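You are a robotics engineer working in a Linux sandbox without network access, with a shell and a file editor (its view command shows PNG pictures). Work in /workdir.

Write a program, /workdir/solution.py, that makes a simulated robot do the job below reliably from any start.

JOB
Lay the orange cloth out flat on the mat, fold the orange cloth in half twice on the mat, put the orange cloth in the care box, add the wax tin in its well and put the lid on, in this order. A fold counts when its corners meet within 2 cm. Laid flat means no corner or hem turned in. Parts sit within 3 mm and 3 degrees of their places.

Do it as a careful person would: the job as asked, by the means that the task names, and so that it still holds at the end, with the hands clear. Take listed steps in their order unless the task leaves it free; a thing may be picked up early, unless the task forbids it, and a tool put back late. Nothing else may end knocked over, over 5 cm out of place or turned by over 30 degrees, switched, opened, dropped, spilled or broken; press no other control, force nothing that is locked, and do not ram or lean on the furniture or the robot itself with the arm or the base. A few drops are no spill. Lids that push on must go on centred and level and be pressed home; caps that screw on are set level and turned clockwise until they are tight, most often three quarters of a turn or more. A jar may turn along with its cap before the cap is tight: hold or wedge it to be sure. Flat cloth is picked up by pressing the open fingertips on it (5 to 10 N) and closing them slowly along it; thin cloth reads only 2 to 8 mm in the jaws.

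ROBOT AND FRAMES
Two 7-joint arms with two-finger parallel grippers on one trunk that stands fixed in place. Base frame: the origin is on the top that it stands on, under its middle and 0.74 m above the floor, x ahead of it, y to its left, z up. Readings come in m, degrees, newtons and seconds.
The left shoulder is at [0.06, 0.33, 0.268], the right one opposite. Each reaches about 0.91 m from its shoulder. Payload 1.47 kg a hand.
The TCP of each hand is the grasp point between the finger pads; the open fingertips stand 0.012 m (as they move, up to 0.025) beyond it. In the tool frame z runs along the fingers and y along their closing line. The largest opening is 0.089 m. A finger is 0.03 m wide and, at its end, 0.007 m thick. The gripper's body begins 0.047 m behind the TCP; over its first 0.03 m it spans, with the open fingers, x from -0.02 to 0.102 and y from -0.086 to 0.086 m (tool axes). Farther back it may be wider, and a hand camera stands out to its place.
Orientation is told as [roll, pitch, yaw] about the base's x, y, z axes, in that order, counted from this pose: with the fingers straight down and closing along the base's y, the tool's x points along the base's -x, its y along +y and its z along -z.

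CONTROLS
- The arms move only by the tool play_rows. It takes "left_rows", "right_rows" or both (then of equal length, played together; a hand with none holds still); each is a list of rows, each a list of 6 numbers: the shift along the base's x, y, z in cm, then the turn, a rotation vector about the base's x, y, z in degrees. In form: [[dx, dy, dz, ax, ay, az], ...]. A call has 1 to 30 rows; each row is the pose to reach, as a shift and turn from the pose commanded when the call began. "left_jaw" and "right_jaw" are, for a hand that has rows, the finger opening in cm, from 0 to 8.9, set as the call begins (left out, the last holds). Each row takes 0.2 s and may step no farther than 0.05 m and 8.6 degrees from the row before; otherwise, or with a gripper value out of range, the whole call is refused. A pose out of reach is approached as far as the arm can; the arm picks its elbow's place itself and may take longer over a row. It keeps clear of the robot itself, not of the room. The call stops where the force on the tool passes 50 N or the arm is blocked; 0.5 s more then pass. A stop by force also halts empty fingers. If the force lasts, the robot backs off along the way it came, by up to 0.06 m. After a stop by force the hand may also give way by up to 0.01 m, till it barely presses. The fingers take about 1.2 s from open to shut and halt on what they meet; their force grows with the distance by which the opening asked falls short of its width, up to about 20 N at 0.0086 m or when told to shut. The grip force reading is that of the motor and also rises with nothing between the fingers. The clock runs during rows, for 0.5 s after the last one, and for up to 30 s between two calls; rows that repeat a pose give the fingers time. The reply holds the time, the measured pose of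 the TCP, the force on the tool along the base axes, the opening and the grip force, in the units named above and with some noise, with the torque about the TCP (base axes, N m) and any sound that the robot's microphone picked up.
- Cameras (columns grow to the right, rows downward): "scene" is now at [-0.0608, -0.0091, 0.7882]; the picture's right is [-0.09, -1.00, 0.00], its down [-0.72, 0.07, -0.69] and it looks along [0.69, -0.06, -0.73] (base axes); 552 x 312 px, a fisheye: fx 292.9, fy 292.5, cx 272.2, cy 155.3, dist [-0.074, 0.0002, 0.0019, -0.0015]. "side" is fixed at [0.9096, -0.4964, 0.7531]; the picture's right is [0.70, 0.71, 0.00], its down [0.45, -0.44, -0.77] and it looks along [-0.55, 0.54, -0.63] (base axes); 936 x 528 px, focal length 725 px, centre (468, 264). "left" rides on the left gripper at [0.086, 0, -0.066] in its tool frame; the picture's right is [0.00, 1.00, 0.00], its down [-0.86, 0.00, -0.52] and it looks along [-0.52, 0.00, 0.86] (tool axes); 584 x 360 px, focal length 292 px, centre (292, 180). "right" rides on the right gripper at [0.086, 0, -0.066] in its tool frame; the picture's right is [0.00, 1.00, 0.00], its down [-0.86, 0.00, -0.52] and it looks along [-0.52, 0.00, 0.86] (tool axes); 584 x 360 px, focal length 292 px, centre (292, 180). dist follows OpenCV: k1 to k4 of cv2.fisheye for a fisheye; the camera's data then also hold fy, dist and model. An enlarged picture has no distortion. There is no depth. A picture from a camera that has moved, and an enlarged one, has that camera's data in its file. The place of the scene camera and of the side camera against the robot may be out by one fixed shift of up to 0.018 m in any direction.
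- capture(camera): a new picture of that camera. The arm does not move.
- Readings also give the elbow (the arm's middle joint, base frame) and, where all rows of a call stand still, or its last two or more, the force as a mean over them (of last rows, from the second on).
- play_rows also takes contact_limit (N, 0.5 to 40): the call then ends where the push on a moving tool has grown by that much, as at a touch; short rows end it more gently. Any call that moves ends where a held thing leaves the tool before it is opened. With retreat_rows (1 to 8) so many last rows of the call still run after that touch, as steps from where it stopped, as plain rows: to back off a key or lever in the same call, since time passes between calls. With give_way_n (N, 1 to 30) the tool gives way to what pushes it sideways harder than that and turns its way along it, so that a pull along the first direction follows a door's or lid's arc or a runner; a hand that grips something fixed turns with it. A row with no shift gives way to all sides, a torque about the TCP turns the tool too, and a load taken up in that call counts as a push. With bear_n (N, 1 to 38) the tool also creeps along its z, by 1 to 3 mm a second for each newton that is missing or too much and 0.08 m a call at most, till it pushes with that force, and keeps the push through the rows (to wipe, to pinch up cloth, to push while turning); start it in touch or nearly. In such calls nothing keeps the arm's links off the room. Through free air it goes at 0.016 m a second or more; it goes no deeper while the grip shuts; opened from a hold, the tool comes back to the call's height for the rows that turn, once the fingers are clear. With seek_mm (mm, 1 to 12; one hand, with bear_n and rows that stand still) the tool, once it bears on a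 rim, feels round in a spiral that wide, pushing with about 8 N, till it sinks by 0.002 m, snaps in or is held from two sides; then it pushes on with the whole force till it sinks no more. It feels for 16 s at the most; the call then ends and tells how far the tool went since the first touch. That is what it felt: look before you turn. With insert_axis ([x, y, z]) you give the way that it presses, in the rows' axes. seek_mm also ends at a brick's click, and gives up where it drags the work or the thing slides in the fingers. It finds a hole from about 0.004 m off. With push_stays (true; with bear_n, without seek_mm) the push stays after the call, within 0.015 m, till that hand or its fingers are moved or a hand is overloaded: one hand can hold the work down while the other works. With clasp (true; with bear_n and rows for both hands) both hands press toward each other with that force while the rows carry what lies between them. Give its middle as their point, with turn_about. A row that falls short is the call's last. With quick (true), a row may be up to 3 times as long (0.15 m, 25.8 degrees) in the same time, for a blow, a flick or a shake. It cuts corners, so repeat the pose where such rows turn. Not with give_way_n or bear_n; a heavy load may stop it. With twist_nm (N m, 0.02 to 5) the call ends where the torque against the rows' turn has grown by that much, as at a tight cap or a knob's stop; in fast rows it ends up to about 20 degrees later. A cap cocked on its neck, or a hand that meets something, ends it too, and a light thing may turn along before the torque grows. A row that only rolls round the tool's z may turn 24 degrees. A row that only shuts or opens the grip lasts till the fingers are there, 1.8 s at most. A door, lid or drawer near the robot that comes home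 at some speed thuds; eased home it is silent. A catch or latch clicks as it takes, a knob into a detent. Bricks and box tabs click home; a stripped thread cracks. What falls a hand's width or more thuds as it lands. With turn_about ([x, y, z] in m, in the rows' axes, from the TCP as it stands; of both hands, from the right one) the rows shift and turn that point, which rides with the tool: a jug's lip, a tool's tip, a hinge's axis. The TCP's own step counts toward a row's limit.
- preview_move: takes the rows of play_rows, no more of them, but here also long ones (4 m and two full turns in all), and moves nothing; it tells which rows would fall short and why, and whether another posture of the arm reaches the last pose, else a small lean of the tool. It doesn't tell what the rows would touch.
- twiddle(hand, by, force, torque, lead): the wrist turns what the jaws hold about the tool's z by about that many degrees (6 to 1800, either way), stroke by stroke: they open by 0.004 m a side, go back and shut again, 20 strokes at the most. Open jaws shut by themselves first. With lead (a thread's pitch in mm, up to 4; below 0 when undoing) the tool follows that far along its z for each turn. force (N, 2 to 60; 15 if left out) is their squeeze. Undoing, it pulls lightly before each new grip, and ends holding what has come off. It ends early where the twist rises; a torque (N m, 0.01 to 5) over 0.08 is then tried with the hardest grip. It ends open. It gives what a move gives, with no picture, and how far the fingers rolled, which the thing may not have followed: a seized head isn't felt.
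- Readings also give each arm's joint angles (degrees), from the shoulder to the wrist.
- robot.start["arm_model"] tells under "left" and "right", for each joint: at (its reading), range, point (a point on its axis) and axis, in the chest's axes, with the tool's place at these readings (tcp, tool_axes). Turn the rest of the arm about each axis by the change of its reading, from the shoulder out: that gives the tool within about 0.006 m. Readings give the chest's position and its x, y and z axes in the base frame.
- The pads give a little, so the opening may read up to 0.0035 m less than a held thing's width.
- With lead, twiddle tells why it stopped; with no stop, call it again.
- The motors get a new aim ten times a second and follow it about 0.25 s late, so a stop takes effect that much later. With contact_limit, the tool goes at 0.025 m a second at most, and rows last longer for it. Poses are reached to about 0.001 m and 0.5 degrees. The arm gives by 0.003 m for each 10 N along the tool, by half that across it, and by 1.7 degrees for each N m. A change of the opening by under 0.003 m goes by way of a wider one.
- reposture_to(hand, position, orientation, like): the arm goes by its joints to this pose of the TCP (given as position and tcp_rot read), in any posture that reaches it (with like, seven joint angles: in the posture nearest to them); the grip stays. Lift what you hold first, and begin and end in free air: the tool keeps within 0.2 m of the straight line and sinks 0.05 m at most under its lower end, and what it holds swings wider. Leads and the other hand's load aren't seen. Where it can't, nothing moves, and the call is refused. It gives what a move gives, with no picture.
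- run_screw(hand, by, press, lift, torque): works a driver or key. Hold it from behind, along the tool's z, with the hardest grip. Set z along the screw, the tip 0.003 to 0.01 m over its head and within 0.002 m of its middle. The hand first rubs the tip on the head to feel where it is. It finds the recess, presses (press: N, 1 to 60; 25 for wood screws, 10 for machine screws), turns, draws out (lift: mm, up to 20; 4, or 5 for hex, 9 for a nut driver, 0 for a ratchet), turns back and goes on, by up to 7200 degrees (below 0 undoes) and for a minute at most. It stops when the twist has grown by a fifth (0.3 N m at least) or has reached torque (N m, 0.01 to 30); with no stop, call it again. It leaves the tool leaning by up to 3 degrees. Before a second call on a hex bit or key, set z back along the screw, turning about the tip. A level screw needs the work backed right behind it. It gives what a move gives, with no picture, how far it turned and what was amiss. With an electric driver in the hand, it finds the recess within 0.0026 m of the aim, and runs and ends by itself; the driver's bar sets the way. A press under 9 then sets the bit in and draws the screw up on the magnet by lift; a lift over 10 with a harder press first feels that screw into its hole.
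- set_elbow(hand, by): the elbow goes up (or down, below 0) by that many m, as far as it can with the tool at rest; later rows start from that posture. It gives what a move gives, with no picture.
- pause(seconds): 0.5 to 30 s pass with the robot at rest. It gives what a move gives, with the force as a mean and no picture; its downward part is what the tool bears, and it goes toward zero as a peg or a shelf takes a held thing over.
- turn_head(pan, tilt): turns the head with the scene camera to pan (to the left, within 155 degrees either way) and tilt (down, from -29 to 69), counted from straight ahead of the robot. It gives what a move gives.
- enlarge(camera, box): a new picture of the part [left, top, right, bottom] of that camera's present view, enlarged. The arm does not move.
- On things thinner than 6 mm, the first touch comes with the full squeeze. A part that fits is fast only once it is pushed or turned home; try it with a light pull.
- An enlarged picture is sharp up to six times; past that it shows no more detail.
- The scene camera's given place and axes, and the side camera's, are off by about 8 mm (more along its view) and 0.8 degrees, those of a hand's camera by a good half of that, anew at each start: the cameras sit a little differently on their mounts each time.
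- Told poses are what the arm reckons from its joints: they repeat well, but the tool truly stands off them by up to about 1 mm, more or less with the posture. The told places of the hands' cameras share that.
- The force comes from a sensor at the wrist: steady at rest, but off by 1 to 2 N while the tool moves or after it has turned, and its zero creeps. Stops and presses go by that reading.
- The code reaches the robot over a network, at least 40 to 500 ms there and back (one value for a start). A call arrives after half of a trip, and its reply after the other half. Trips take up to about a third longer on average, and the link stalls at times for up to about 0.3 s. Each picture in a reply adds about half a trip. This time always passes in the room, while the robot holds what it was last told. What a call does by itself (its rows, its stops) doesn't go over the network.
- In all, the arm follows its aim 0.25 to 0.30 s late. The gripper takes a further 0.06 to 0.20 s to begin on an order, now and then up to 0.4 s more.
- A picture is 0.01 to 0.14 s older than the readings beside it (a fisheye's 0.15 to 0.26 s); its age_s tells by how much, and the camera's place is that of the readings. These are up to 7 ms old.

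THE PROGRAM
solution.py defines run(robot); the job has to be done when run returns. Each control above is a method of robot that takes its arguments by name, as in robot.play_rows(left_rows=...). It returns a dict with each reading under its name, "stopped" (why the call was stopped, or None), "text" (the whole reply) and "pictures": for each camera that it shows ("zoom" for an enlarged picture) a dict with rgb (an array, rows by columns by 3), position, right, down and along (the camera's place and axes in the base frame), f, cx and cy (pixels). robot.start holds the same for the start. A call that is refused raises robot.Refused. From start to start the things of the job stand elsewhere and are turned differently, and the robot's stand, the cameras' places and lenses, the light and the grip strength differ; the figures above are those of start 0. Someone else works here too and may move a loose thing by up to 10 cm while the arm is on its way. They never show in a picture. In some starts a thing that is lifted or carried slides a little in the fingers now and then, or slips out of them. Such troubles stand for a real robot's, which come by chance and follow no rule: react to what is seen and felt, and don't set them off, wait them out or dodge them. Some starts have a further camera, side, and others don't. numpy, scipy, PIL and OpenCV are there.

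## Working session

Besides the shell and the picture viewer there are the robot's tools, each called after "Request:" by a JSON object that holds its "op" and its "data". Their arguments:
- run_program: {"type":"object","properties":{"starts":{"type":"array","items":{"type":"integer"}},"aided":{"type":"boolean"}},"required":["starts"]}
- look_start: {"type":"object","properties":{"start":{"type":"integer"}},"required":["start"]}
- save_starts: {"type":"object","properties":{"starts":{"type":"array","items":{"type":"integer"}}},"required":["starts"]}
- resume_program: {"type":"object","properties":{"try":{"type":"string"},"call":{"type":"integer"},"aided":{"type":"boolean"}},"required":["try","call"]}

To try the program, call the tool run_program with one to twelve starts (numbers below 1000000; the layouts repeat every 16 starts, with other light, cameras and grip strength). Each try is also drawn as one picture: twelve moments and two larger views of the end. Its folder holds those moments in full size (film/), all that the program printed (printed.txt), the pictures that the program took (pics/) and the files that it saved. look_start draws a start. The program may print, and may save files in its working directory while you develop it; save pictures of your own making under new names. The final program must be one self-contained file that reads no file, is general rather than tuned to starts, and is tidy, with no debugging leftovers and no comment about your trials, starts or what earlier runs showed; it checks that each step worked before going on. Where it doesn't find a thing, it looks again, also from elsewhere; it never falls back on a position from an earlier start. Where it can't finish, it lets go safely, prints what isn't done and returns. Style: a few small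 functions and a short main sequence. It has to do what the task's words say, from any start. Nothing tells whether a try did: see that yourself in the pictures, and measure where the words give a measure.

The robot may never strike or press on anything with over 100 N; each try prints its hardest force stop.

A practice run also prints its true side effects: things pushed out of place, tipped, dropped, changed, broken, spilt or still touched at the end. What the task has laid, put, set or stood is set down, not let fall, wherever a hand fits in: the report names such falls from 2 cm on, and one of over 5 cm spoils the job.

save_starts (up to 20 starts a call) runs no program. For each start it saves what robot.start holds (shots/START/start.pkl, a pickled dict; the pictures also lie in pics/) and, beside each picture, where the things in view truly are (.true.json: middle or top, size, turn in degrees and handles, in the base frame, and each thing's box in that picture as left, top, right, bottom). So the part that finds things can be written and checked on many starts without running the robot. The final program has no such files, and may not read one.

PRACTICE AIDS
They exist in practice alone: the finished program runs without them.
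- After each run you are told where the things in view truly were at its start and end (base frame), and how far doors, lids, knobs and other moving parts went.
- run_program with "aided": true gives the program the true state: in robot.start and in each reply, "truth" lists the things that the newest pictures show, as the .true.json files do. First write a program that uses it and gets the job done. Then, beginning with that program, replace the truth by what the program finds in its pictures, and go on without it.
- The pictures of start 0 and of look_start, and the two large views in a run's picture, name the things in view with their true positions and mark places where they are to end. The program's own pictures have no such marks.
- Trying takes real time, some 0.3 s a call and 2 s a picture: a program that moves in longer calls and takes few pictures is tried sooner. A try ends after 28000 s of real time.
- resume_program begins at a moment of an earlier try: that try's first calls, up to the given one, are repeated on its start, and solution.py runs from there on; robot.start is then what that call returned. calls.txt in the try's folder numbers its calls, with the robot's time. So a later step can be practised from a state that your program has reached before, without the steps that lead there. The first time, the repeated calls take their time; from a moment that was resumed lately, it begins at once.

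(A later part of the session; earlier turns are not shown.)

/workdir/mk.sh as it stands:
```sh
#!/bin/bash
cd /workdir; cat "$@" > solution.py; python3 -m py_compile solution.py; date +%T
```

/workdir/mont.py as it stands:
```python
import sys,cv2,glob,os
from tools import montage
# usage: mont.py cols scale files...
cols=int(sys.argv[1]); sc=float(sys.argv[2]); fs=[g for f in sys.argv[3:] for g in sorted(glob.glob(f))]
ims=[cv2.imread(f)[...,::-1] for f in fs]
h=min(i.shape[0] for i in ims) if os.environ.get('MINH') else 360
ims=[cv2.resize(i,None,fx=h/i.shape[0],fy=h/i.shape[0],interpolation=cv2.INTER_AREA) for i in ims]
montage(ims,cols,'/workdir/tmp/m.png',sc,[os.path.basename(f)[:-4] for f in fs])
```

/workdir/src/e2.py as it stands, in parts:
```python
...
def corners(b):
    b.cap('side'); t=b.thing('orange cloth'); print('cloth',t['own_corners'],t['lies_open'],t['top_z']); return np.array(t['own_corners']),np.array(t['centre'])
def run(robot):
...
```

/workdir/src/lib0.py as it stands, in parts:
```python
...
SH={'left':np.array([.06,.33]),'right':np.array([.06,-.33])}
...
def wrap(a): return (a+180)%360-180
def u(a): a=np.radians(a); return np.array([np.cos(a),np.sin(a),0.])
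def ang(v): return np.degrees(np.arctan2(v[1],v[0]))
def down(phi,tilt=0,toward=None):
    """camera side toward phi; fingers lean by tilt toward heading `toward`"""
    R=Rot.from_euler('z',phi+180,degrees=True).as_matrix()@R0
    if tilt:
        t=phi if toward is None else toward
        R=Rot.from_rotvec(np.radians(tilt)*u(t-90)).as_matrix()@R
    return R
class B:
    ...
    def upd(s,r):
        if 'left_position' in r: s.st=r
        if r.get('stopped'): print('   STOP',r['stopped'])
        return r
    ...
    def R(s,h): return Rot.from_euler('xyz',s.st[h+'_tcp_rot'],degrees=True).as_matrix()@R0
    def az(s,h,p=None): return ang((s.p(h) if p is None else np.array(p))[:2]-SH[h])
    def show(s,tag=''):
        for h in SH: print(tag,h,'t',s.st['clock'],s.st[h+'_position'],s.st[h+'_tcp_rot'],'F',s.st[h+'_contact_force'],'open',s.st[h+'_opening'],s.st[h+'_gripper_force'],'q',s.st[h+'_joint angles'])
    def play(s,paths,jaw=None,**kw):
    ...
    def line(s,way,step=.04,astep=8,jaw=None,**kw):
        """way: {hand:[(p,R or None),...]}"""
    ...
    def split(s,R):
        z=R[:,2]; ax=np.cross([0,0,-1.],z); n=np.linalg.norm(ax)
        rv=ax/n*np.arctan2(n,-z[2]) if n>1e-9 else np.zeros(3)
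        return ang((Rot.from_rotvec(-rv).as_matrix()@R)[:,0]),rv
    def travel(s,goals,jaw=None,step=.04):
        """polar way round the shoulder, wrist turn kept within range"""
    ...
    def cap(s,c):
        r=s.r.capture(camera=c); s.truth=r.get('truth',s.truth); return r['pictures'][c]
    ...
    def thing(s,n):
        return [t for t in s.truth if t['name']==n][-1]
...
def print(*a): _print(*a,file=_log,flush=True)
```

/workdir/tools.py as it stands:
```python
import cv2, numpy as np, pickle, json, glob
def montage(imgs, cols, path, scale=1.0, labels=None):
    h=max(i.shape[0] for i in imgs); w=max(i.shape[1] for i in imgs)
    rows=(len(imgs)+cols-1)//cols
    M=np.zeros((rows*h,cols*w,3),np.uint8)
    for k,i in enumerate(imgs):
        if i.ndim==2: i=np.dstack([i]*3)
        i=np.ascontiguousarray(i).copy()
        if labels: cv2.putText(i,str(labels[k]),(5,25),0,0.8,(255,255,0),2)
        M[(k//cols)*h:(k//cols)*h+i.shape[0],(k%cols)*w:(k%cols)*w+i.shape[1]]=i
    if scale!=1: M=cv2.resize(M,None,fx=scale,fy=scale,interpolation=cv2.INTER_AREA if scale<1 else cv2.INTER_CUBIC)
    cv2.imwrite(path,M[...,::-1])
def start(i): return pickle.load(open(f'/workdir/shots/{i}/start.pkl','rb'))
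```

```bash
cd /workdir; ls runs/006*; sed 's/left hand would fall short: row 1 (row 1://; s/left hand//' runs/006*/log.txt | cut -c1-130
```

```text
calls.txt
film
film.png
log.txt
pics
printed.txt
solution.py
 left t 11.8 [0.3292, 0.2207, 0.1999] [0.0, 0.2, 158.1] F [0.3, -0.2, 0.3] open 0.0888 0.0 q [3.0, -36.7, 17.4, 152.6, 11.6, 63.0,
 right t 11.8 [0.2501, -0.3999, 0.3001] [-0.1, 0.2, 159.9] F [-0.1, -0.2, -0.2] open 0.0888 0.1 q [-11.7, -57.4, -5.0, 147.4, -4.1
0 0.025 0.18 0 every row is in reach
0 0.025 0.18 15 every row is in reach
0 0.025 0.18 35 every row is in reach
0 0.025 0.15 0  joint 4 at its end (1 is at the shoulder); short by 0.031 m and 0.0 degrees; another posture of the arm reac
0 0.025 0.15 15 every row is in reach
0 0.025 0.15 35 every row is in reach
0 0.025 0.12 0  joint 2, 4 at its end (1 is at the shoulder); short by 0.058 m and 0.0 degrees; no clear posture reaches the
0 0.025 0.12 15 every row is in reach
0 0.025 0.12 35 every row is in reach
0 0.17 0.18 0 every row is in reach
0 0.17 0.18 15 every row is in reach
0 0.17 0.18 35 every row is in reach
0 0.17 0.15 0 every row is in reach
0 0.17 0.15 15 every row is in reach
0 0.17 0.15 35 every row is in reach
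0 0.17 0.12 0  the arm would meet the robot's body; short by 0.004 m and 0.0 degrees; no clear posture reaches the last pos
0 0.17 0.12 15 every row is in reach
0 0.17 0.12 35 every row is in reach
0 0.32 0.18 0 every row is in reach
0 0.32 0.18 15 every row is in reach
0 0.32 0.18 35 every row is in reach
0 0.32 0.15 0 every row is in reach
0 0.32 0.15 15 every row is in reach
0 0.32 0.15 35 every row is in reach
0 0.32 0.12 0 every row is in reach
0 0.32 0.12 15 every row is in reach
0 0.32 0.12 35 every row is in reach
 left t 17.6 [0.33, 0.2192, 0.1999] [0.0, -0.3, -141.9] F [0.2, -0.2, 0.4] open 0.0888 0.1 q [-10.8, -39.6, 29.5, 151.7, 20.4, 65.
 right t 17.6 [0.2501, -0.3999, 0.3001] [-0.1, 0.2, 159.9] F [0.1, -0.3, -0.1] open 0.0888 0.0 q [-11.7, -57.4, -5.0, 147.4, -4.2,
60 0.025 0.18 0 every row is in reach
60 0.025 0.18 15 every row is in reach
60 0.025 0.18 35 every row is in reach
60 0.025 0.15 0  joint 4 at its end (1 is at the shoulder); short by 0.031 m and 0.0 degrees; no clear posture reaches the la
60 0.025 0.15 15 every row is in reach
60 0.025 0.15 35 every row is in reach
60 0.025 0.12 0  joint 2, 4 at its end (1 is at the shoulder); short by 0.059 m and 0.0 degrees; no clear posture reaches the
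60 0.025 0.12 15  the arm would meet the robot's body; short by 0.025 m and 1.0 degrees; no clear posture reaches the last pos
60 0.025 0.12 35  the arm would meet the robot's body; short by 0.02 m and 3.0 degrees; no clear posture reaches the last pose
60 0.17 0.18 0 every row is in reach
60 0.17 0.18 15 every row is in reach
60 0.17 0.18 35 every row is in reach
60 0.17 0.15 0 every row is in reach
60 0.17 0.15 15 every row is in reach
60 0.17 0.15 35 every row is in reach
60 0.17 0.12 0  the arm would meet the robot's body; short by 0.012 m and 0.0 degrees; no clear posture reaches the last pos
60 0.17 0.12 15 every row is in reach
60 0.17 0.12 35 every row is in reach
60 0.32 0.18 0 every row is in reach
60 0.32 0.18 15 every row is in reach
60 0.32 0.18 35 every row is in reach
60 0.32 0.15 0 every row is in reach
60 0.32 0.15 15 every row is in reach
60 0.32 0.15 35 every row is in reach
60 0.32 0.12 0 every row is in reach
60 0.32 0.12 15 every row is in reach
60 0.32 0.12 35 every row is in reach
 left t 25.2 [0.3303, 0.2196, 0.2] [0.0, 0.0, 97.8] F [0.5, -0.5, 0.6] open 0.0888 0.0 q [15.2, -34.7, 6.4, 152.5, 4.2, 62.2, -63.
 right t 25.2 [0.2501, -0.3999, 0.3001] [-0.1, 0.2, 159.9] F [-0.1, -0.1, 0.2] open 0.0888 0.1 q [-11.7, -57.4, -5.0, 147.4, -4.1,
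-60 0.025 0.18 0 every row is in reach
-60 0.025 0.18 15 every row is in reach
-60 0.025 0.18 35 every row is in reach
-60 0.025 0.15 0  joint 4 at its end (1 is at the shoulder); short by 0.033 m and 0.0 degrees; another posture of the arm reac
-60 0.025 0.15 15 every row is in reach
-60 0.025 0.15 35 every row is in reach
-60 0.025 0.12 0  joint 2, 4 at its end (1 is at the shoulder); short by 0.059 m and 0.0 degrees; no clear posture reaches the
-60 0.025 0.12 15  the arm would meet the robot's body; short by 0.035 m and 2.0 degrees; no clear posture reaches the last pos
-60 0.025 0.12 35  the arm would meet the robot's body; short by 0.017 m and 2.0 degrees; no clear posture reaches the last pos
-60 0.17 0.18 0 every row is in reach
-60 0.17 0.18 15 every row is in reach
-60 0.17 0.18 35 every row is in reach
-60 0.17 0.15 0 every row is in reach
-60 0.17 0.15 15 every row is in reach
-60 0.17 0.15 35 every row is in reach
-60 0.17 0.12 0  the arm would meet the robot's body; short by 0.022 m and 0.0 degrees; no clear posture reaches the last pos
-60 0.17 0.12 15 every row is in reach
-60 0.17 0.12 35 every row is in reach
-60 0.32 0.18 0 every row is in reach
-60 0.32 0.18 15 every row is in reach
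-60 0.32 0.18 35 every row is in reach
-60 0.32 0.15 0 every row is in reach
-60 0.32 0.15 15 every row is in reach
-60 0.32 0.15 35 every row is in reach
-60 0.32 0.12 0 every row is in reach
-60 0.32 0.12 15 every row is in reach
-60 0.32 0.12 35 every row is in reach
```

```bash
cd /workdir; cat > src/lib1.py <<'E'
L=0.30
UP=np.array([0,0,1.])
def v3(p,z): return np.array([p[0],p[1],z],float)
def unit(v): return v/np.linalg.norm(v)
def lean(h,p,phi):
    d=np.array(p[:2])-SH[h]; r=np.linalg.norm(d); az=ang(d)
    if r<.195: return down(phi,np.degrees(np.arcsin((.195-r)/.25)),az+180)
    for t in np.arange(0,60,.5):
        a=np.radians(t); wr=r-.247*np.sin(a)-.076*np.cos(a); wz=p[2]+.247*np.cos(a)-.076*np.sin(a)-.268
        if np.hypot(wr,wz)<.625: break
    return down(phi,t,az)
def project(pic,P):
    d=np.asarray(P,float)-pic['position']; z=d@pic['along']
    return np.stack([pic['f']*(d@pic['right'])/z+pic['cx'],pic['f']*(d@pic['down'])/z+pic['cy']],-1)
def ray(pic,uv):
    uv=np.asarray(uv,float)
    return pic['along']+((uv[...,0]-pic['cx'])/pic['f'])[...,None]*pic['right']+((uv[...,1]-pic['cy'])/pic['f'])[...,None]*pic['down']
def onplane(pic,uv,z):
    d=ray(pic,uv); return pic['position']+d*((z-pic['position'][2])/d[...,2])[...,None]
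def orange(rgb):
    f=cv2.GaussianBlur(rgb,(0,0),.8).astype(np.float32)+4; r,g,bl=f[...,0],f[...,1],f[...,2]
    return ((r>1.15*g)&(r>1.5*bl)&(g>bl*.95)&(g>.25*r)).astype(np.uint8)
class Top:
    """top view, 1 mm a pixel; up is +x, left is +y"""
    def __init__(s,pic,c,z=.006,half=.3):
        s.c=np.array(c[:2],float); s.n=int(half*2000); s.half=half; s.z=z
        j,i=np.meshgrid(np.arange(s.n),np.arange(s.n))
        uv=project(pic,np.dstack([s.xy(np.dstack([j,i])),np.full(i.shape,z)])).astype(np.float32)
        s.rgb=cv2.remap(pic['rgb'],uv[...,0]-.5,uv[...,1]-.5,cv2.INTER_LINEAR)
        m=cv2.morphologyEx(orange(s.rgb),cv2.MORPH_CLOSE,np.ones((5,5),np.uint8))
        m=cv2.morphologyEx(m,cv2.MORPH_OPEN,np.ones((3,3),np.uint8))
        cs=cv2.findContours(m,cv2.RETR_EXTERNAL,cv2.CHAIN_APPROX_NONE)[0]
        k=max(cs,key=cv2.contourArea); s.mask=cv2.drawContours(np.zeros_like(m),[k],-1,1,-1)
        s.area=s.mask.sum()*1e-6; s.out=s.xy(k[:,0]); s.mid=s.xy(np.argwhere(s.mask).mean(0)[::-1])
    def xy(s,px): px=np.asarray(px,float); return s.c+s.half-px[...,::-1]/1000
    def px(s,xy): return ((s.c+s.half-np.asarray(xy,float)[...,:2])*1000)[...,::-1]
def resample(P,step=.002):
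    P=np.vstack([P,P[:1]]); d=np.r_[0,np.cumsum(np.linalg.norm(np.diff(P,axis=0),axis=1))]
    t=np.arange(0,d[-1],step); return np.c_[np.interp(t,d,P[:,0]),np.interp(t,d,P[:,1])]
def cross(a,b): return a[...,0]*b[...,1]-a[...,1]*b[...,0]
def tips(top):
    P=resample(top.out)
    if cross(P,np.roll(P,-1,0)).sum()<0: P=P[::-1]
    def angle(k):
        a=np.roll(P,k,0)-P; c=np.roll(P,-k,0)-P
        return np.degrees(np.arctan2(cross(c,a),(a*c).sum(1)))%360,np.degrees(np.arctan2(c[:,1],c[:,0]))
    a1,_=angle(8); a2,d2=angle(20); sc=(a1+a2)/2; out=[]
    for i in range(len(P)):
        if sc[i]<140 and sc[i]<=sc[np.arange(i-12,i+13)%len(P)].min():
            out.append(dict(p=P[i],a=a2[i],a1=a1[i],b=u(d2[i]+a2[i]/2)[:2],i=i))
    return out,P
N=[0]
def debug(b,top,T,marks=(),txt=''):
    im=top.rgb.copy(); I=lambda p:tuple(int(x) for x in top.px(p))
    for t in T: cv2.putText(im,'%d'%t['a'],I(t['p']-t['b']*.02),0,.5,(255,255,255),1)
    try:
        for k,c in enumerate(b.thing('orange cloth')['own_corners']): cv2.circle(im,I(c),5,(0,255,255),1); cv2.putText(im,str(k),tuple(np.add(I(c),(6,12))),0,.45,(0,255,255),1)
    except Exception: pass
    for p,phi in marks:
        for sg in (-1,1):
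            q=np.array(p[:2])+sg*u(phi+90)[:2]*.026; cv2.line(im,I(q-u(phi)[:2]*.015),I(q+u(phi)[:2]*.015),(255,0,255),4)
    cv2.putText(im,txt,(5,590),0,.9,(255,255,0),2)
    cv2.imwrite('dbg_%02d.png'%N[0],im[...,::-1]); N[0]+=1
PARK={'left':([.33,.42,.3],20),'right':([.3,-.3,.3],0)}
def look(b,c,h='left',height=.54):
    o='right' if h=='left' else 'left'
    phi=b.az(h,c); R=down(phi,21); p=v3(c,height)-R@np.array([.086,0,-.066])
    b.travel({h:(p,R),o:(PARK[o][0],down(PARK[o][1]))},step=.05,jaw={h:.089})
    pic=b.cap(h); top=Top(pic,c)
    try:
        t=b.thing('orange cloth'); print('  cloth',t['own_corners'],t['lies_open'],t['top_z'],'area %.3f'%(top.area/L/L),'t',b.st['clock'])
    except Exception: pass
    return top
def pinch(b,spots,w=.045,force=6):
    b.travel({h:(v3(s[0],.09),lean(h,v3(s[0],.09),s[1])) for h,s in spots.items()},jaw={h:w for h in spots},step=.05)
    b.line({h:[(v3(s[0],.027),lean(h,v3(s[0],.027),s[1]))] for h,s in spots.items()},step=.025)
    b.upd(b.r.play_rows(**{h+'_rows':[Z]*3 for h in spots},bear_n=force)); z=[(b.p(h)[2],b.st[h+'_contact_force'][2]) for h in spots]
    b.upd(b.r.play_rows(**{h+'_rows':[Z]*5 for h in spots},**{h+'_jaw':0 for h in spots},bear_n=force))
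    print('  pinch',z,[(b.p(h)[2],b.st[h+'_contact_force'][2],b.st[h+'_opening']) for h in spots],b.st['clock'])
    return all(b.st[h+'_opening']>.0007 for h in spots)
def release(b,hs,w=.04):
    b.upd(b.r.play_rows(**{h+'_rows':[Z]*2 for h in hs},**{h+'_jaw':w*100 for h in hs}))
    b.line({h:[(b.p(h)+UP*.1,None)] for h in hs},step=.035)
def pick_phi(b,h,p,axis):
    return min([axis,axis+180],key=lambda a:abs(wrap(a-b.az(h,p))))
def drag1(b,h,p,phi,end,d,w):
    """pinch at p, lift, lay down along d to end"""
    if not pinch(b,{h:(p,phi)},w): release(b,[h]); return False
    b.line({h:[(v3(p,.2),None)]},step=.05)
    s=v3(end-d*.42,.45); phi=b.az(h,(s[:2]+end)/2); phi=pick_phi(b,h,(s[:2]+end)/2,ang(d))
    b.travel({h:(s,lean(h,s,phi))},step=.05)
    W=[v3(end-d*k,z) for k,z in ((.36,.38),(.2,.2),(.07,.07),(0,.04))]
    b.line({h:[(q,lean(h,q,phi)) for q in W]},step=.04)
    release(b,[h]); return True
def pair_path(b,keys,phis,step=.04,**kw):
    """keys: (centre3, heading right->left, span); phis: hand turn against the heading"""
    way={h:[] for h in SH}
    for c,th,sp in keys:
        for h,sg in (('left',1),('right',-1)):
            p=c+sg*u(th)*sp/2; way[h].append((p,lean(h,p,th+phis[h])))
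    return b.line(way,step=step,**kw)
def lay2(b,pr,pl,O,es,side):
    """side: +1 when the cloth's body lies toward heading+90 (the robot's side)"""
    th=ang(pl-pr); th=es+wrap(th-es); sp=np.linalg.norm(pl-pr); c=(pl+pr)/2
    best=None
    for ol in (0,180):
        for orr in (0,180):
            m=max(abs(wrap(th+ol-b.az('left',pl))),abs(wrap(th+ol-b.az('left',pl))+es-th+b.az('left',pl)+20),abs(wrap(th+orr-b.az('right',pr))),abs(wrap(th+orr-b.az('right',pr))+es-th+b.az('right',pr)-50))
            m+=100*(ol==180 and orr==0)
            if best is None or m<best[0]: best=(m,{'left':ol,'right':orr})
    phis=best[1]
    if not pinch(b,{'left':(pl,th+phis['left']),'right':(pr,th+phis['right'])}): release(b,SH); return False
    d=-side*u(es+90)[:2]; mid=O+u(es-90)[:2]*.02
    keys=[(v3(c,.15),th,sp)]+[(v3(c+(mid-c)*t,.2+.17*t),th+(es-th)*t,sp) for t in (.33,.66,1)]
    pair_path(b,keys,phis,.05)
    if sp<.215: pair_path(b,[(v3(mid,.37),es,sp)],phis)
    r=pair_path(b,[(v3(mid,.37),es,.40)],phis,.01,contact_limit=3)
    sp2=np.linalg.norm(b.p('left')-b.p('right')); print('  span %.3f -> %.3f'%(sp,sp2),[(b.st[h+'_contact_force'],b.st[h+'_opening']) for h in SH],b.st['clock'])
    sp=sp2-.012
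    b.upd(b.r.turn_head(pan=10,tilt=52)) if N[0]<0 else 0
    b.cap('side'); print('  hang',b.thing('orange cloth')['own_corners'],b.p('left'),b.p('right'))
    end=O+d*.122
    sh=-u(es)[:2]*.0
    keys=[(v3(end-d*k,z),es,sp) for k,z in ((.29,.35),(.27,.29),(.2,.2),(.11,.11),(.04,.05),(0,.032))]
    pair_path(b,keys,phis,.035)
    release(b,SH); return True
E
cat > src/e4.py <<'E'
def run(robot):
    b=B(robot); t0=time.time()
    cc=np.array(b.thing('orange cloth')['centre'])[:2]; mt=b.thing('mat'); m=np.array(mt['top'])[:2]; es=mt['yaw']
    O=m if es<60 else m+[.03,-.035]
    top=look(b,cc,'right',.45); T,P=tips(top)
    t=min([t for t in T if np.linalg.norm(t['p']-SH['right'])>.17],key=lambda t:t['a']-300*np.linalg.norm(t['p']-top.mid))
    p=t['p']+t['b']*.03; phi=pick_phi(b,'right',p,ang(t['b'])); debug(b,top,T,[(p,phi)],'heap')
    y=np.array([0,1.]); K=np.array([O[0],O[1]-.03])
    drag1(b,'right',p,phi,K+y*.17,y,.06); last=('one',y)
    for it in range(5):
        top=look(b,O); T,P=tips(top)
        (_,_),(w,hh),_=cv2.minAreaRect((top.out*1000).astype(np.float32)); print('  rect',round(w),round(hh))
        if top.area>.95*L*L and it>0: debug(b,top,T,[],'flat'); break
        span=max(np.linalg.norm(s['p']-t['p']) for s in T for t in T)
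        if last[0]=='one' and span<.35 and it==0:
            t=min(T,key=lambda t:t['p']@last[1]+t['a']*.0005); p=t['p']+t['b']*.035
            phi=pick_phi(b,'right',p,ang(t['b'])); debug(b,top,T,[(p,phi)],'one')
            drag1(b,'right',p,phi,K+y*.17,y,.05); continue
        best=None
        for s in T:
            for t in T:
                v=t['p']-s['p']; d=np.linalg.norm(v)
                if not .2<d<.33 or abs(wrap(ang(v)-(es+90)/2))>75: continue
                off=cross(unit(v),P-s['p']); side=1 if off.mean()>0 else -1; bulge=(-side*off).max()
                cost=abs(d-.295)/.04+(max(0,s['a']-95)+max(0,t['a']-95))/20+bulge/.03
                if last[0]=='two': cost+=(max(0,80-s['a'])+max(0,80-t['a']))/20+(side==last[1])*1.5
                if best is None or cost<best[0]: best=(cost,s,t,side)
        if best is None:
            t=min(T,key=lambda t:t['p'][1]+t['a']*.0005); p=t['p']+t['b']*.035
            phi=pick_phi(b,'right',p,ang(t['b'])); debug(b,top,T,[(p,phi)],'one')
            drag1(b,'right',p,phi,K+y*.17,y,.05); last=('one',y); continue
        cost,s,t,side=best; pr,pl=s['p']+s['b']*.04,t['p']+t['b']*.04; th=ang(pl-pr)
        debug(b,top,T,[(pr,th),(pl,th)],'two %.1f'%cost); print('two',cost,side)
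        lay2(b,pr,pl,O,es,side); last=('two',side)
    else:
        top=look(b,O); debug(b,top,tips(top)[0],[],'end')
    print('real',time.time()-t0)
E
./mk.sh src/lib0.py src/lib1.py src/e4.py
cat > dbg.py <<'E'
import sys,cv2,glob,os,numpy as np
# usage: dbg.py runprefix size [pattern] [starts]
pre=sys.argv[1]; S=int(sys.argv[2]); pat=sys.argv[3] if len(sys.argv)>3 else 'dbg_*.png'
ds=sorted(glob.glob(f'/workdir/runs/{pre}_start*'),key=lambda d:int(d.split('start')[-1]))
if len(sys.argv)>4: ds=[d for d in ds if d.split('start')[-1] in sys.argv[4].split(',')]
rows=[]
for d in ds:
    ims=[cv2.resize(cv2.imread(f),(S,S),interpolation=cv2.INTER_AREA) for p in pat.split(',') for f in sorted(glob.glob(d+'/'+p))]
    if ims: cv2.putText(ims[0],d.split('start')[-1],(3,18),0,.6,(0,255,255),2); rows.append(ims)
per=max(1,1950//S); lines=[[]]
for r in rows:
    if lines[-1] and len(lines[-1])+len(r)>per: lines.append([])
    for im in r:
        if len(lines[-1])==per: lines.append([])
        lines[-1].append(im)
n=max(len(l) for l in lines)
cv2.imwrite('/workdir/tmp/m.png',np.vstack([np.hstack(l+[np.zeros((S,S,3),np.uint8)]*(n-len(l))) for l in lines]))
E
```

```text
06:32:24
```

Request:
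{"op": "run_program", "data": {"starts": [0,1,2,4,9,11], "aided": true}}

```text
start 0: the program ran to its end; ended at 141 s after 68 calls; force stops 0; side effects: none; picture: runs/007_start0/film.png
truly, at the start (base frame, m): orange cloth middle [0.223, -0.203, 0.02], its own corners [[0.155, -0.285, 0.001], [0.232, -0.215, 0.001], [0.22, -0.117, 0.001], [0.168, -0.154, 0.034]], 22% lying open; mat top [0.403, 0.064, 0.003], turned 45.0 degrees; care box top [0.681, 0.245, 0.005], turned 45.0 degrees; wax tin middle [0.056, -0.077, 0.016], turned 25.0 degrees; box lid middle [0.394, 0.484, 0.02], turned -58.0 degrees; oil flask middle [0.57, 0.312, 0.018], turned 45.0 degrees
truly, at the end (base frame, m): orange cloth middle [0.418, 0.084, 0.011], its own corners [[0.409, 0.159, 0.014], [0.422, 0.044, 0.004], [0.502, -0.092, 0.005], [0.341, 0.03, 0.015]], 42% lying open; mat top [0.403, 0.064, 0.003], turned 45.0 degrees; care box top [0.681, 0.245, 0.005], turned 45.0 degrees; wax tin middle [0.056, -0.077, 0.016], turned 25.0 degrees; box lid middle [0.394, 0.484, 0.02], turned -58.0 degrees; oil flask middle [0.57, 0.312, 0.018], turned 45.0 degrees; care box middle [0.66, 0.266, 0.028], turned 45.0 degrees

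start 1: the program ran to its end; ended at 153 s after 66 calls; force stops 0; side effects: none; picture: runs/007_start1/film.png
truly, at the start (base frame, m): orange cloth middle [0.193, -0.182, 0.018], its own corners [[0.171, -0.296, 0.004], [0.229, -0.208, 0.002], [0.15, -0.085, 0.001], [0.113, -0.187, 0.023]], 25% lying open; mat top [0.403, 0.064, 0.003], turned 45.0 degrees; care box top [0.681, 0.245, 0.005], turned 45.0 degrees; wax tin middle [0.107, -0.023, 0.016], turned 157.0 degrees; box lid middle [0.485, 0.556, 0.02], turned -18.0 degrees; oil flask middle [0.57, 0.312, 0.018], turned 45.0 degrees; care box middle [0.66, 0.266, 0.028], turned 45.0 degrees
truly, at the end (base frame, m): orange cloth middle [0.434, 0.016, 0.011], its own corners [[0.601, 0.089, 0.011], [0.4, -0.085, 0.004], [0.243, -0.015, 0.004], [0.451, 0.154, 0.012]], 63% lying open; mat top [0.403, 0.064, 0.003], turned 45.0 degrees; care box top [0.681, 0.245, 0.005], turned 45.0 degrees; wax tin middle [0.107, -0.023, 0.016], turned 157.0 degrees; box lid middle [0.485, 0.556, 0.02], turned -18.0 degrees

start 2: the program ran to its end; ended at 128 s after 62 calls; force stops 1, the hardest at 63 N; side effects: none; picture: runs/007_start2/film.png
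truly, at the start (base frame, m): orange cloth middle [0.18, -0.14, 0.021], its own corners [[0.123, -0.242, 0.001], [0.181, -0.156, 0.001], [0.136, -0.042, 0.001], [0.274, -0.172, 0.001]], 27% lying open; mat top [0.403, 0.064, 0.003], turned 45.0 degrees; care box top [0.681, 0.245, 0.005], turned 45.0 degrees; wax tin middle [0.237, 0.33, 0.016], turned 64.0 degrees; box lid middle [0.488, 0.581, 0.02], turned 144.0 degrees; oil flask middle [0.57, 0.312, 0.018], turned 45.0 degrees; care box middle [0.66, 0.266, 0.028], turned 45.0 degrees
truly, at the end (base frame, m): orange cloth middle [0.374, 0.066, 0.013], its own corners [[0.487, 0.037, 0.004], [0.377, 0.172, 0.032], [0.403, -0.039, 0.006], [0.302, -0.082, 0.013]], 40% lying open; mat top [0.403, 0.064, 0.003], turned 45.0 degrees; care box top [0.671, 0.24, 0.005], turned 42.0 degrees; wax tin middle [0.237, 0.33, 0.016], turned 64.0 degrees; box lid middle [0.488, 0.581, 0.02], turned 144.0 degrees

start 4: the program ran to its end; ended at 161 s after 68 calls; force stops 0; side effects: none; picture: runs/007_start4/film.png
truly, at the start (base frame, m): orange cloth middle [0.379, -0.179, 0.02], its own corners [[0.411, -0.291, 0.001], [0.414, -0.195, 0.004], [0.278, -0.149, 0.001], [0.458, -0.134, 0.001]], 28% lying open; mat top [0.29, 0.18, 0.003], turned 90.0 degrees; care box top [0.358, 0.505, 0.005], turned 90.0 degrees; wax tin middle [0.108, -0.1, 0.016], turned 55.0 degrees; box lid middle [-0.012, 0.545, 0.02], turned 16.0 degrees; care box middle [0.329, 0.505, 0.028], turned 90.0 degrees; oil flask middle [0.232, 0.474, 0.018], turned 90.0 degrees
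truly, at the end (base frame, m): orange cloth middle [0.315, 0.138, 0.008], its own corners [[0.19, -0.015, 0.004], [0.402, 0.005, 0.004], [0.449, 0.283, 0.005], [0.186, 0.274, 0.012]], 85% lying open; mat top [0.29, 0.18, 0.003], turned 90.0 degrees; care box top [0.358, 0.505, 0.005], turned 90.0 degrees; wax tin middle [0.108, -0.1, 0.016], turned 55.0 degrees; box lid middle [-0.012, 0.545, 0.02], turned 16.0 degrees

start 9: the program ran to its end; ended at 177 s after 69 calls; force stops 0; side effects: none; picture: runs/007_start9/film.png
truly, at the start (base frame, m): orange cloth middle [0.372, -0.189, 0.017], its own corners [[0.357, -0.3, 0.001], [0.364, -0.204, 0.001], [0.281, -0.125, 0.001], [0.492, -0.16, 0.001]], 33% lying open; mat top [0.29, 0.18, 0.003], turned 90.0 degrees; care box top [0.359, 0.505, 0.005], turned 90.0 degrees; wax tin middle [0.153, -0.107, 0.016], turned -87.0 degrees; box lid middle [0.009, 0.589, 0.02], turned 49.0 degrees; care box middle [0.329, 0.505, 0.028], turned 90.0 degrees; oil flask middle [0.233, 0.474, 0.018], turned 90.0 degrees
truly, at the end (base frame, m): orange cloth middle [0.338, 0.133, 0.005], its own corners [[0.204, -0.018, 0.004], [0.198, 0.269, 0.004], [0.428, 0.28, 0.004], [0.427, -0.008, 0.004]], 87% lying open; mat top [0.29, 0.18, 0.003], turned 90.0 degrees; care box top [0.359, 0.505, 0.005], turned 90.0 degrees; wax tin middle [0.153, -0.107, 0.016], turned -87.0 degrees; box lid middle [0.009, 0.589, 0.02], turned 49.0 degrees

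start 11: the program ran to its end; ended at 173 s after 69 calls; force stops 0; side effects: none; picture: runs/007_start11/film.png
truly, at the start (base frame, m): orange cloth middle [0.333, -0.186, 0.026], its own corners [[0.374, -0.289, 0.002], [0.373, -0.183, 0.004], [0.231, -0.134, 0.001], [0.391, -0.199, 0.042]], 17% lying open; mat top [0.29, 0.18, 0.003], turned 90.0 degrees; care box top [0.359, 0.505, 0.005], turned 90.0 degrees; wax tin middle [0.112, -0.176, 0.016], turned -125.0 degrees; box lid middle [0.016, 0.607, 0.02], turned -122.0 degrees; care box middle [0.329, 0.505, 0.028], turned 90.0 degrees; oil flask middle [0.233, 0.474, 0.018], turned 90.0 degrees
truly, at the end (base frame, m): orange cloth middle [0.3, 0.313, 0.016], its own corners [[0.243, 0.399, 0.019], [0.416, 0.332, 0.004], [0.237, 0.324, 0.004], [0.152, 0.302, 0.017]], 41% lying open; mat top [0.29, 0.18, 0.003], turned 90.0 degrees; care box top [0.359, 0.505, 0.005], turned 90.0 degrees; wax tin middle [0.112, -0.176, 0.016], turned -125.0 degrees; box lid middle [0.016, 0.607, 0.02], turned -122.0 degrees
```

```bash
cd /workdir; python3 dbg.py 007 275; cut -c1-170 runs/007_start4/log.txt
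```

```text
  cloth [[0.411, -0.291, 0.001], [0.414, -0.195, 0.004], [0.278, -0.149, 0.001], [0.458, -0.134, 0.001]] 0.28 0.062 area 0.271 t 4.9
  pinch [(np.float64(0.022), 3.9)] [(np.float64(0.0272), 4.6, 0.0064)] 14.2
  cloth [[0.313, 0.337, 0.004], [0.319, 0.187, 0.004], [0.396, 0.01, 0.004], [0.285, 0.147, 0.005]] 0.31 0.067 area 0.297 t 31.4
  rect 131 344
  pinch [(np.float64(0.0267), 5.2)] [(np.float64(0.0295), 6.2, 0.0031)] 42.0
  cloth [[0.326, 0.002, 0.004], [0.309, 0.097, 0.006], [0.323, 0.298, 0.06], [0.254, 0.119, 0.02]] 0.35 0.06 area 0.342 t 57.5
  rect 130 325
two 2.1349981242240323 1
  pinch [(np.float64(0.0281), 7.3), (np.float64(0.0283), 6.4)] [(np.float64(0.0307), 5.5, 0.0036), (np.float64(0.0301), 5.9, 0.0031)] 71.2
   STOP stopped in row 4 (right hand): the force on the tool changed by as much as was asked; the commanded pose now lies on the row's line, as far along as the tool got
  span 0.253 -> 0.309 [([0.3, -2.4, -0.1], 0.0036), ([-0.2, 2.4, 0.4], 0.0028)] 76.0
  hang [[0.355, -0.031, 0.36], [0.293, 0.166, 0.224], [0.354, 0.33, 0.324], [0.333, 0.141, 0.147]] [0.3389 0.2992 0.3682] [ 0.3388 -0.0099  0.3681]
  cloth [[0.429, -0.043, 0.001], [0.298, 0.165, 0.009], [0.409, 0.324, 0.01], [0.229, 0.142, 0.016]] 0.59 0.033 area 0.582 t 88.1
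  rect 276 290
two 1.0565341224798437 -1
  pinch [(np.float64(0.0282), 5.6), (np.float64(0.0279), 5.7)] [(np.float64(0.0294), 15.3, 0.0028), (np.float64(0.0305), 4.7, 0.0028)] 100.3
   STOP stopped in row 2 (right hand): the force on the tool changed by as much as was asked; the commanded pose now lies on the row's line, as far along as the tool got
  span 0.221 -> 0.228 [([0.2, 0.2, 0.1], 0.0031), ([-0.2, -0.1, 0.2], 0.0028)] 104.1
  hang [[0.337, 0.003, 0.341], [0.311, 0.021, 0.145], [0.343, 0.288, 0.104], [0.324, 0.28, 0.327]] [0.3401 0.2591 0.3687] [0.3387 0.0311 0.3673]
  cloth [[0.192, 0.004, 0.004], [0.402, 0.028, 0.004], [0.434, 0.297, 0.007], [0.21, 0.279, 0.004]] 0.77 0.027 area 0.764 t 117.0
  rect 266 292
two 2.4914953409516167 1
  pinch [(np.float64(0.0282), 6.3), (np.float64(0.0281), 6.9)] [(np.float64(0.0294), 5.6, 0.0028), (np.float64(0.0299), 6.5, 0.0084)] 126.5
   STOP stopped in row 2 (right hand): the force on the tool changed by as much as was asked; the commanded pose now lies on the row's line, as far along as the tool got
  span 0.217 -> 0.230 [([0.5, -0.2, -0.2], 0.0028), ([0.1, 0.2, 0.1], 0.002)] 130.5
  hang [[0.335, -0.019, 0.095], [0.352, -0.003, 0.318], [0.34, 0.286, 0.346], [0.33, 0.27, 0.086]] [0.3396 0.2589 0.3679] [0.3405 0.0288 0.3676]
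  cloth [[0.19, -0.017, 0.005], [0.403, 0.005, 0.004], [0.449, 0.282, 0.006], [0.184, 0.275, 0.012]] 0.86 0.03 area 0.857 t 143.6
  rect 281 300
two 0.7052027308599993 -1
   STOP stopped in row 1 (left hand): the held thing left the tool; the commanded pose is now the measured one
  pinch [(np.float64(0.0288), 6.3), (np.float64(0.0282), 6.7)] [(np.float64(0.0294), 0.9, 0.0), (np.float64(0.0299), 1.0, 0.0031)] 153.2
  cloth [[0.19, -0.015, 0.004], [0.402, 0.005, 0.004], [0.449, 0.283, 0.005], [0.186, 0.274, 0.012]] 0.85 0.034 area 0.837 t 160.4
real 539.5474689006805
```

View /workdir/tmp/m.png

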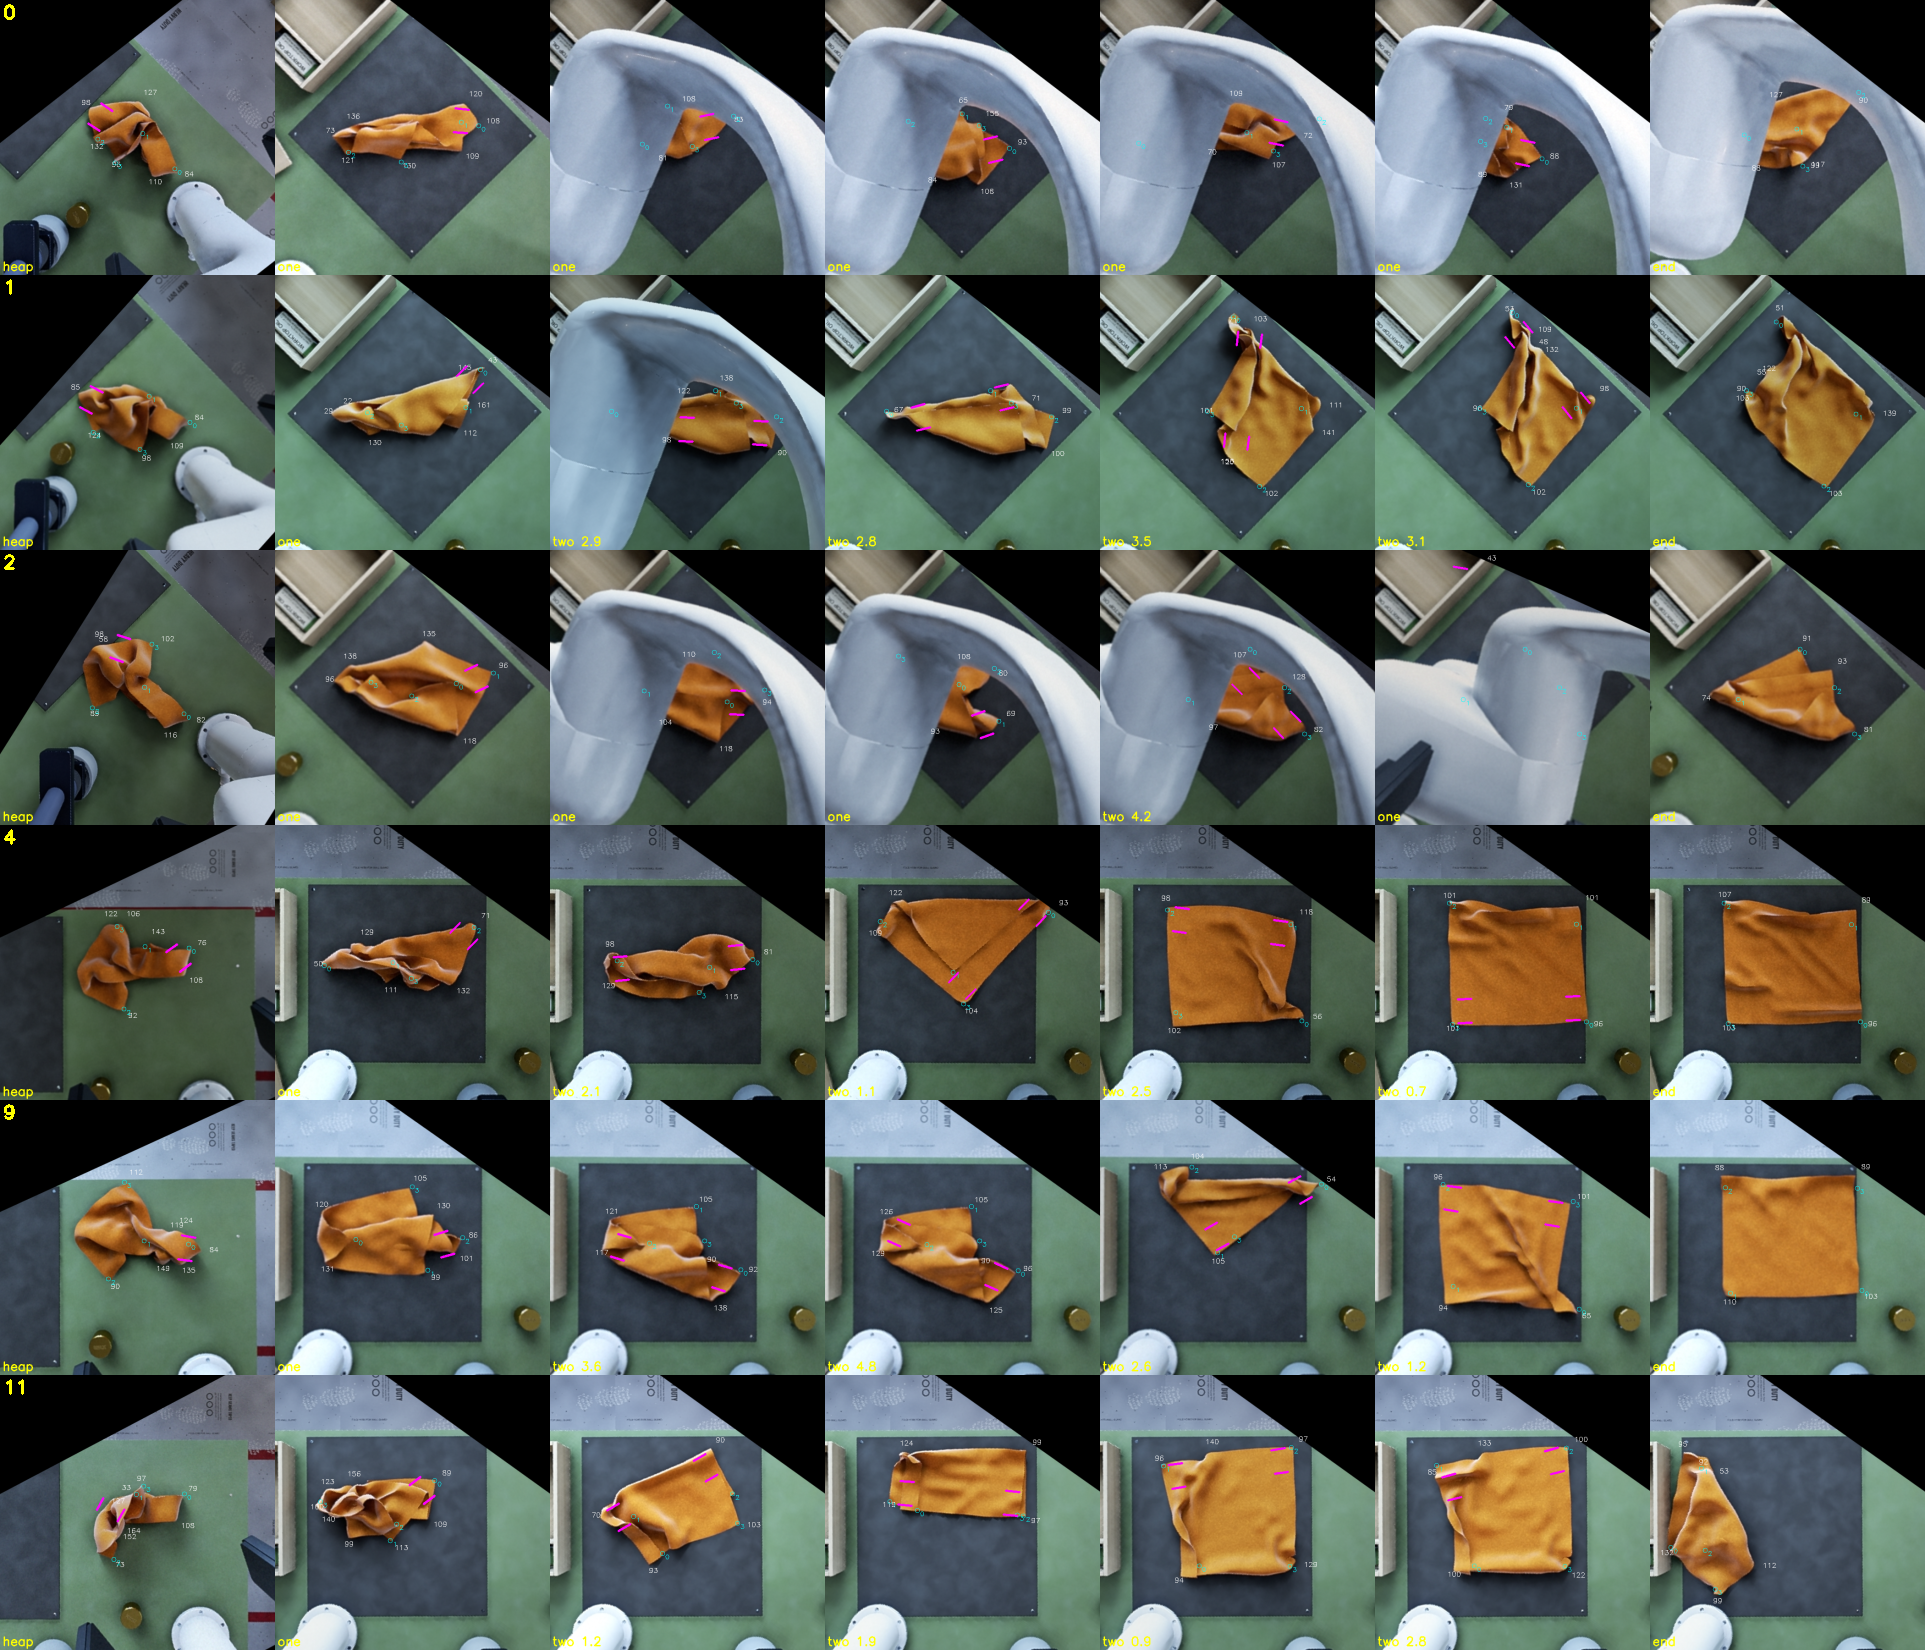

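```bash
cd /workdir; grep -h STOP runs/007_start{0,1,2,9,11}/log.txt | cut -c1-200 | sed 's/row [0-9]*/row/' | sort | uniq -c; tail -4 runs/007_start9/calls.txt; grep -E "span|pinch|STOP" runs/007_start11/log.txt | sed 's/np.float64//g' | cut -c1-130 | tail -8
```

```text
      2    STOP stopped in row (left hand): the arm was blocked (arm near the other arm); the commanded pose is now the measured one
      4    STOP stopped in row (left hand): the force on the tool changed by as much as was asked; the commanded pose now lies on the row's line, as far along as the tool got
      1    STOP stopped in row (left hand): the force on the tool passed its limit at 63 N (the readings are from after the stop) (hand on the other arm); the commanded pose is now the measured one
      1    STOP stopped in row (right hand): the arm was blocked (hand on the other arm); the commanded pose is now the measured one
      3    STOP stopped in row (right hand): the force on the tool changed by as much as was asked; the commanded pose now lies on the row's line, as far along as the tool got
      1    STOP stopped in row (right hand): the held thing left the tool; the commanded pose is now the measured one
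66 171.9 s play_rows
67 173.1 s play_rows
68 177.1 s play_rows
69 177.2 s capture
  span 0.218 -> 0.235 [([-0.2, -1.6, 0.0], 0.0065), ([0.1, 1.6, -0.4], 0.0029)] 75.5
  pinch [((0.0298), 6.5), ((0.0288), 7.1)] [((0.0316), 5.0, 0.0061), ((0.0307), 4.7, 0.0022)] 98.2
   STOP stopped in row 2 (right hand): the force on the tool changed by as much as was asked; the commanded pose now lies on the r
  span 0.231 -> 0.237 [([-2.5, -2.8, -0.5], 0.005), ([-0.1, 2.5, -0.2], 0.0022)] 102.0
  pinch [((0.0282), 4.2), ((0.028), 5.8)] [((0.0297), 4.2, 0.0029), ((0.0289), 5.8, 0.0)] 129.8
  pinch [((0.0283), 4.6), ((0.0282), 6.6)] [((0.0299), 7.4, 0.0094), ((0.0297), 6.6, 0.0101)] 147.1
   STOP stopped in row 4 (right hand): the held thing left the tool; the commanded pose is now the measured one
  span 0.231 -> 0.401 [([0.0, 0.2, -0.2], 0.0029), ([0.0, -0.1, -0.2], 0.0)] 161.6
```

```bash
cd /workdir; ls runs/007_start0/film; cat runs/007_start0/calls.txt | sed -n 18,30p; python3 mont.py 3 0.8 runs/007_start0/film/0[3-8]*; cat runs/007_start0/pics/*left.json | cut -c1-400
```

```text
00_0s.png
01_17s.png
02_32s.png
03_38s.png
04_49s.png
05_63s.png
06_77s.png
07_94s.png
08_106s.png
09_113s.png
10_126s.png
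11_141s.png
18 42.5 s play_rows
19 44.7 s play_rows
20 48.7 s play_rows
21 50.4 s play_rows
22 52.0 s play_rows
23 52.9 s play_rows
24 53.0 s capture
25 54.5 s play_rows
26 55.8 s play_rows
27 57.0 s play_rows
28 63.4 s play_rows
29 64.9 s play_rows
30 67.1 s play_rows
{"position": [0.2603, 0.1811, 0.4102], "right": [-0.0004, 1.0, 0.0005], "down": [0.8556, 0.0001, 0.5178], "along": [0.5178, 0.0006, -0.8556], "f": 292.5, "cx": 292.0, "cy": 180.0, "age_s": 0.107}{"position": [0.4029, 0.0632, 0.5399], "right": [-0.6093, -0.793, 0.0021], "down": [-0.7799, 0.5997, 0.1795], "along": [-0.1436, 0.1078, -0.9837], "f": 292.5, "cx": 292.0, "cy": 180.0, "age_s": 0.093}{"pos
```

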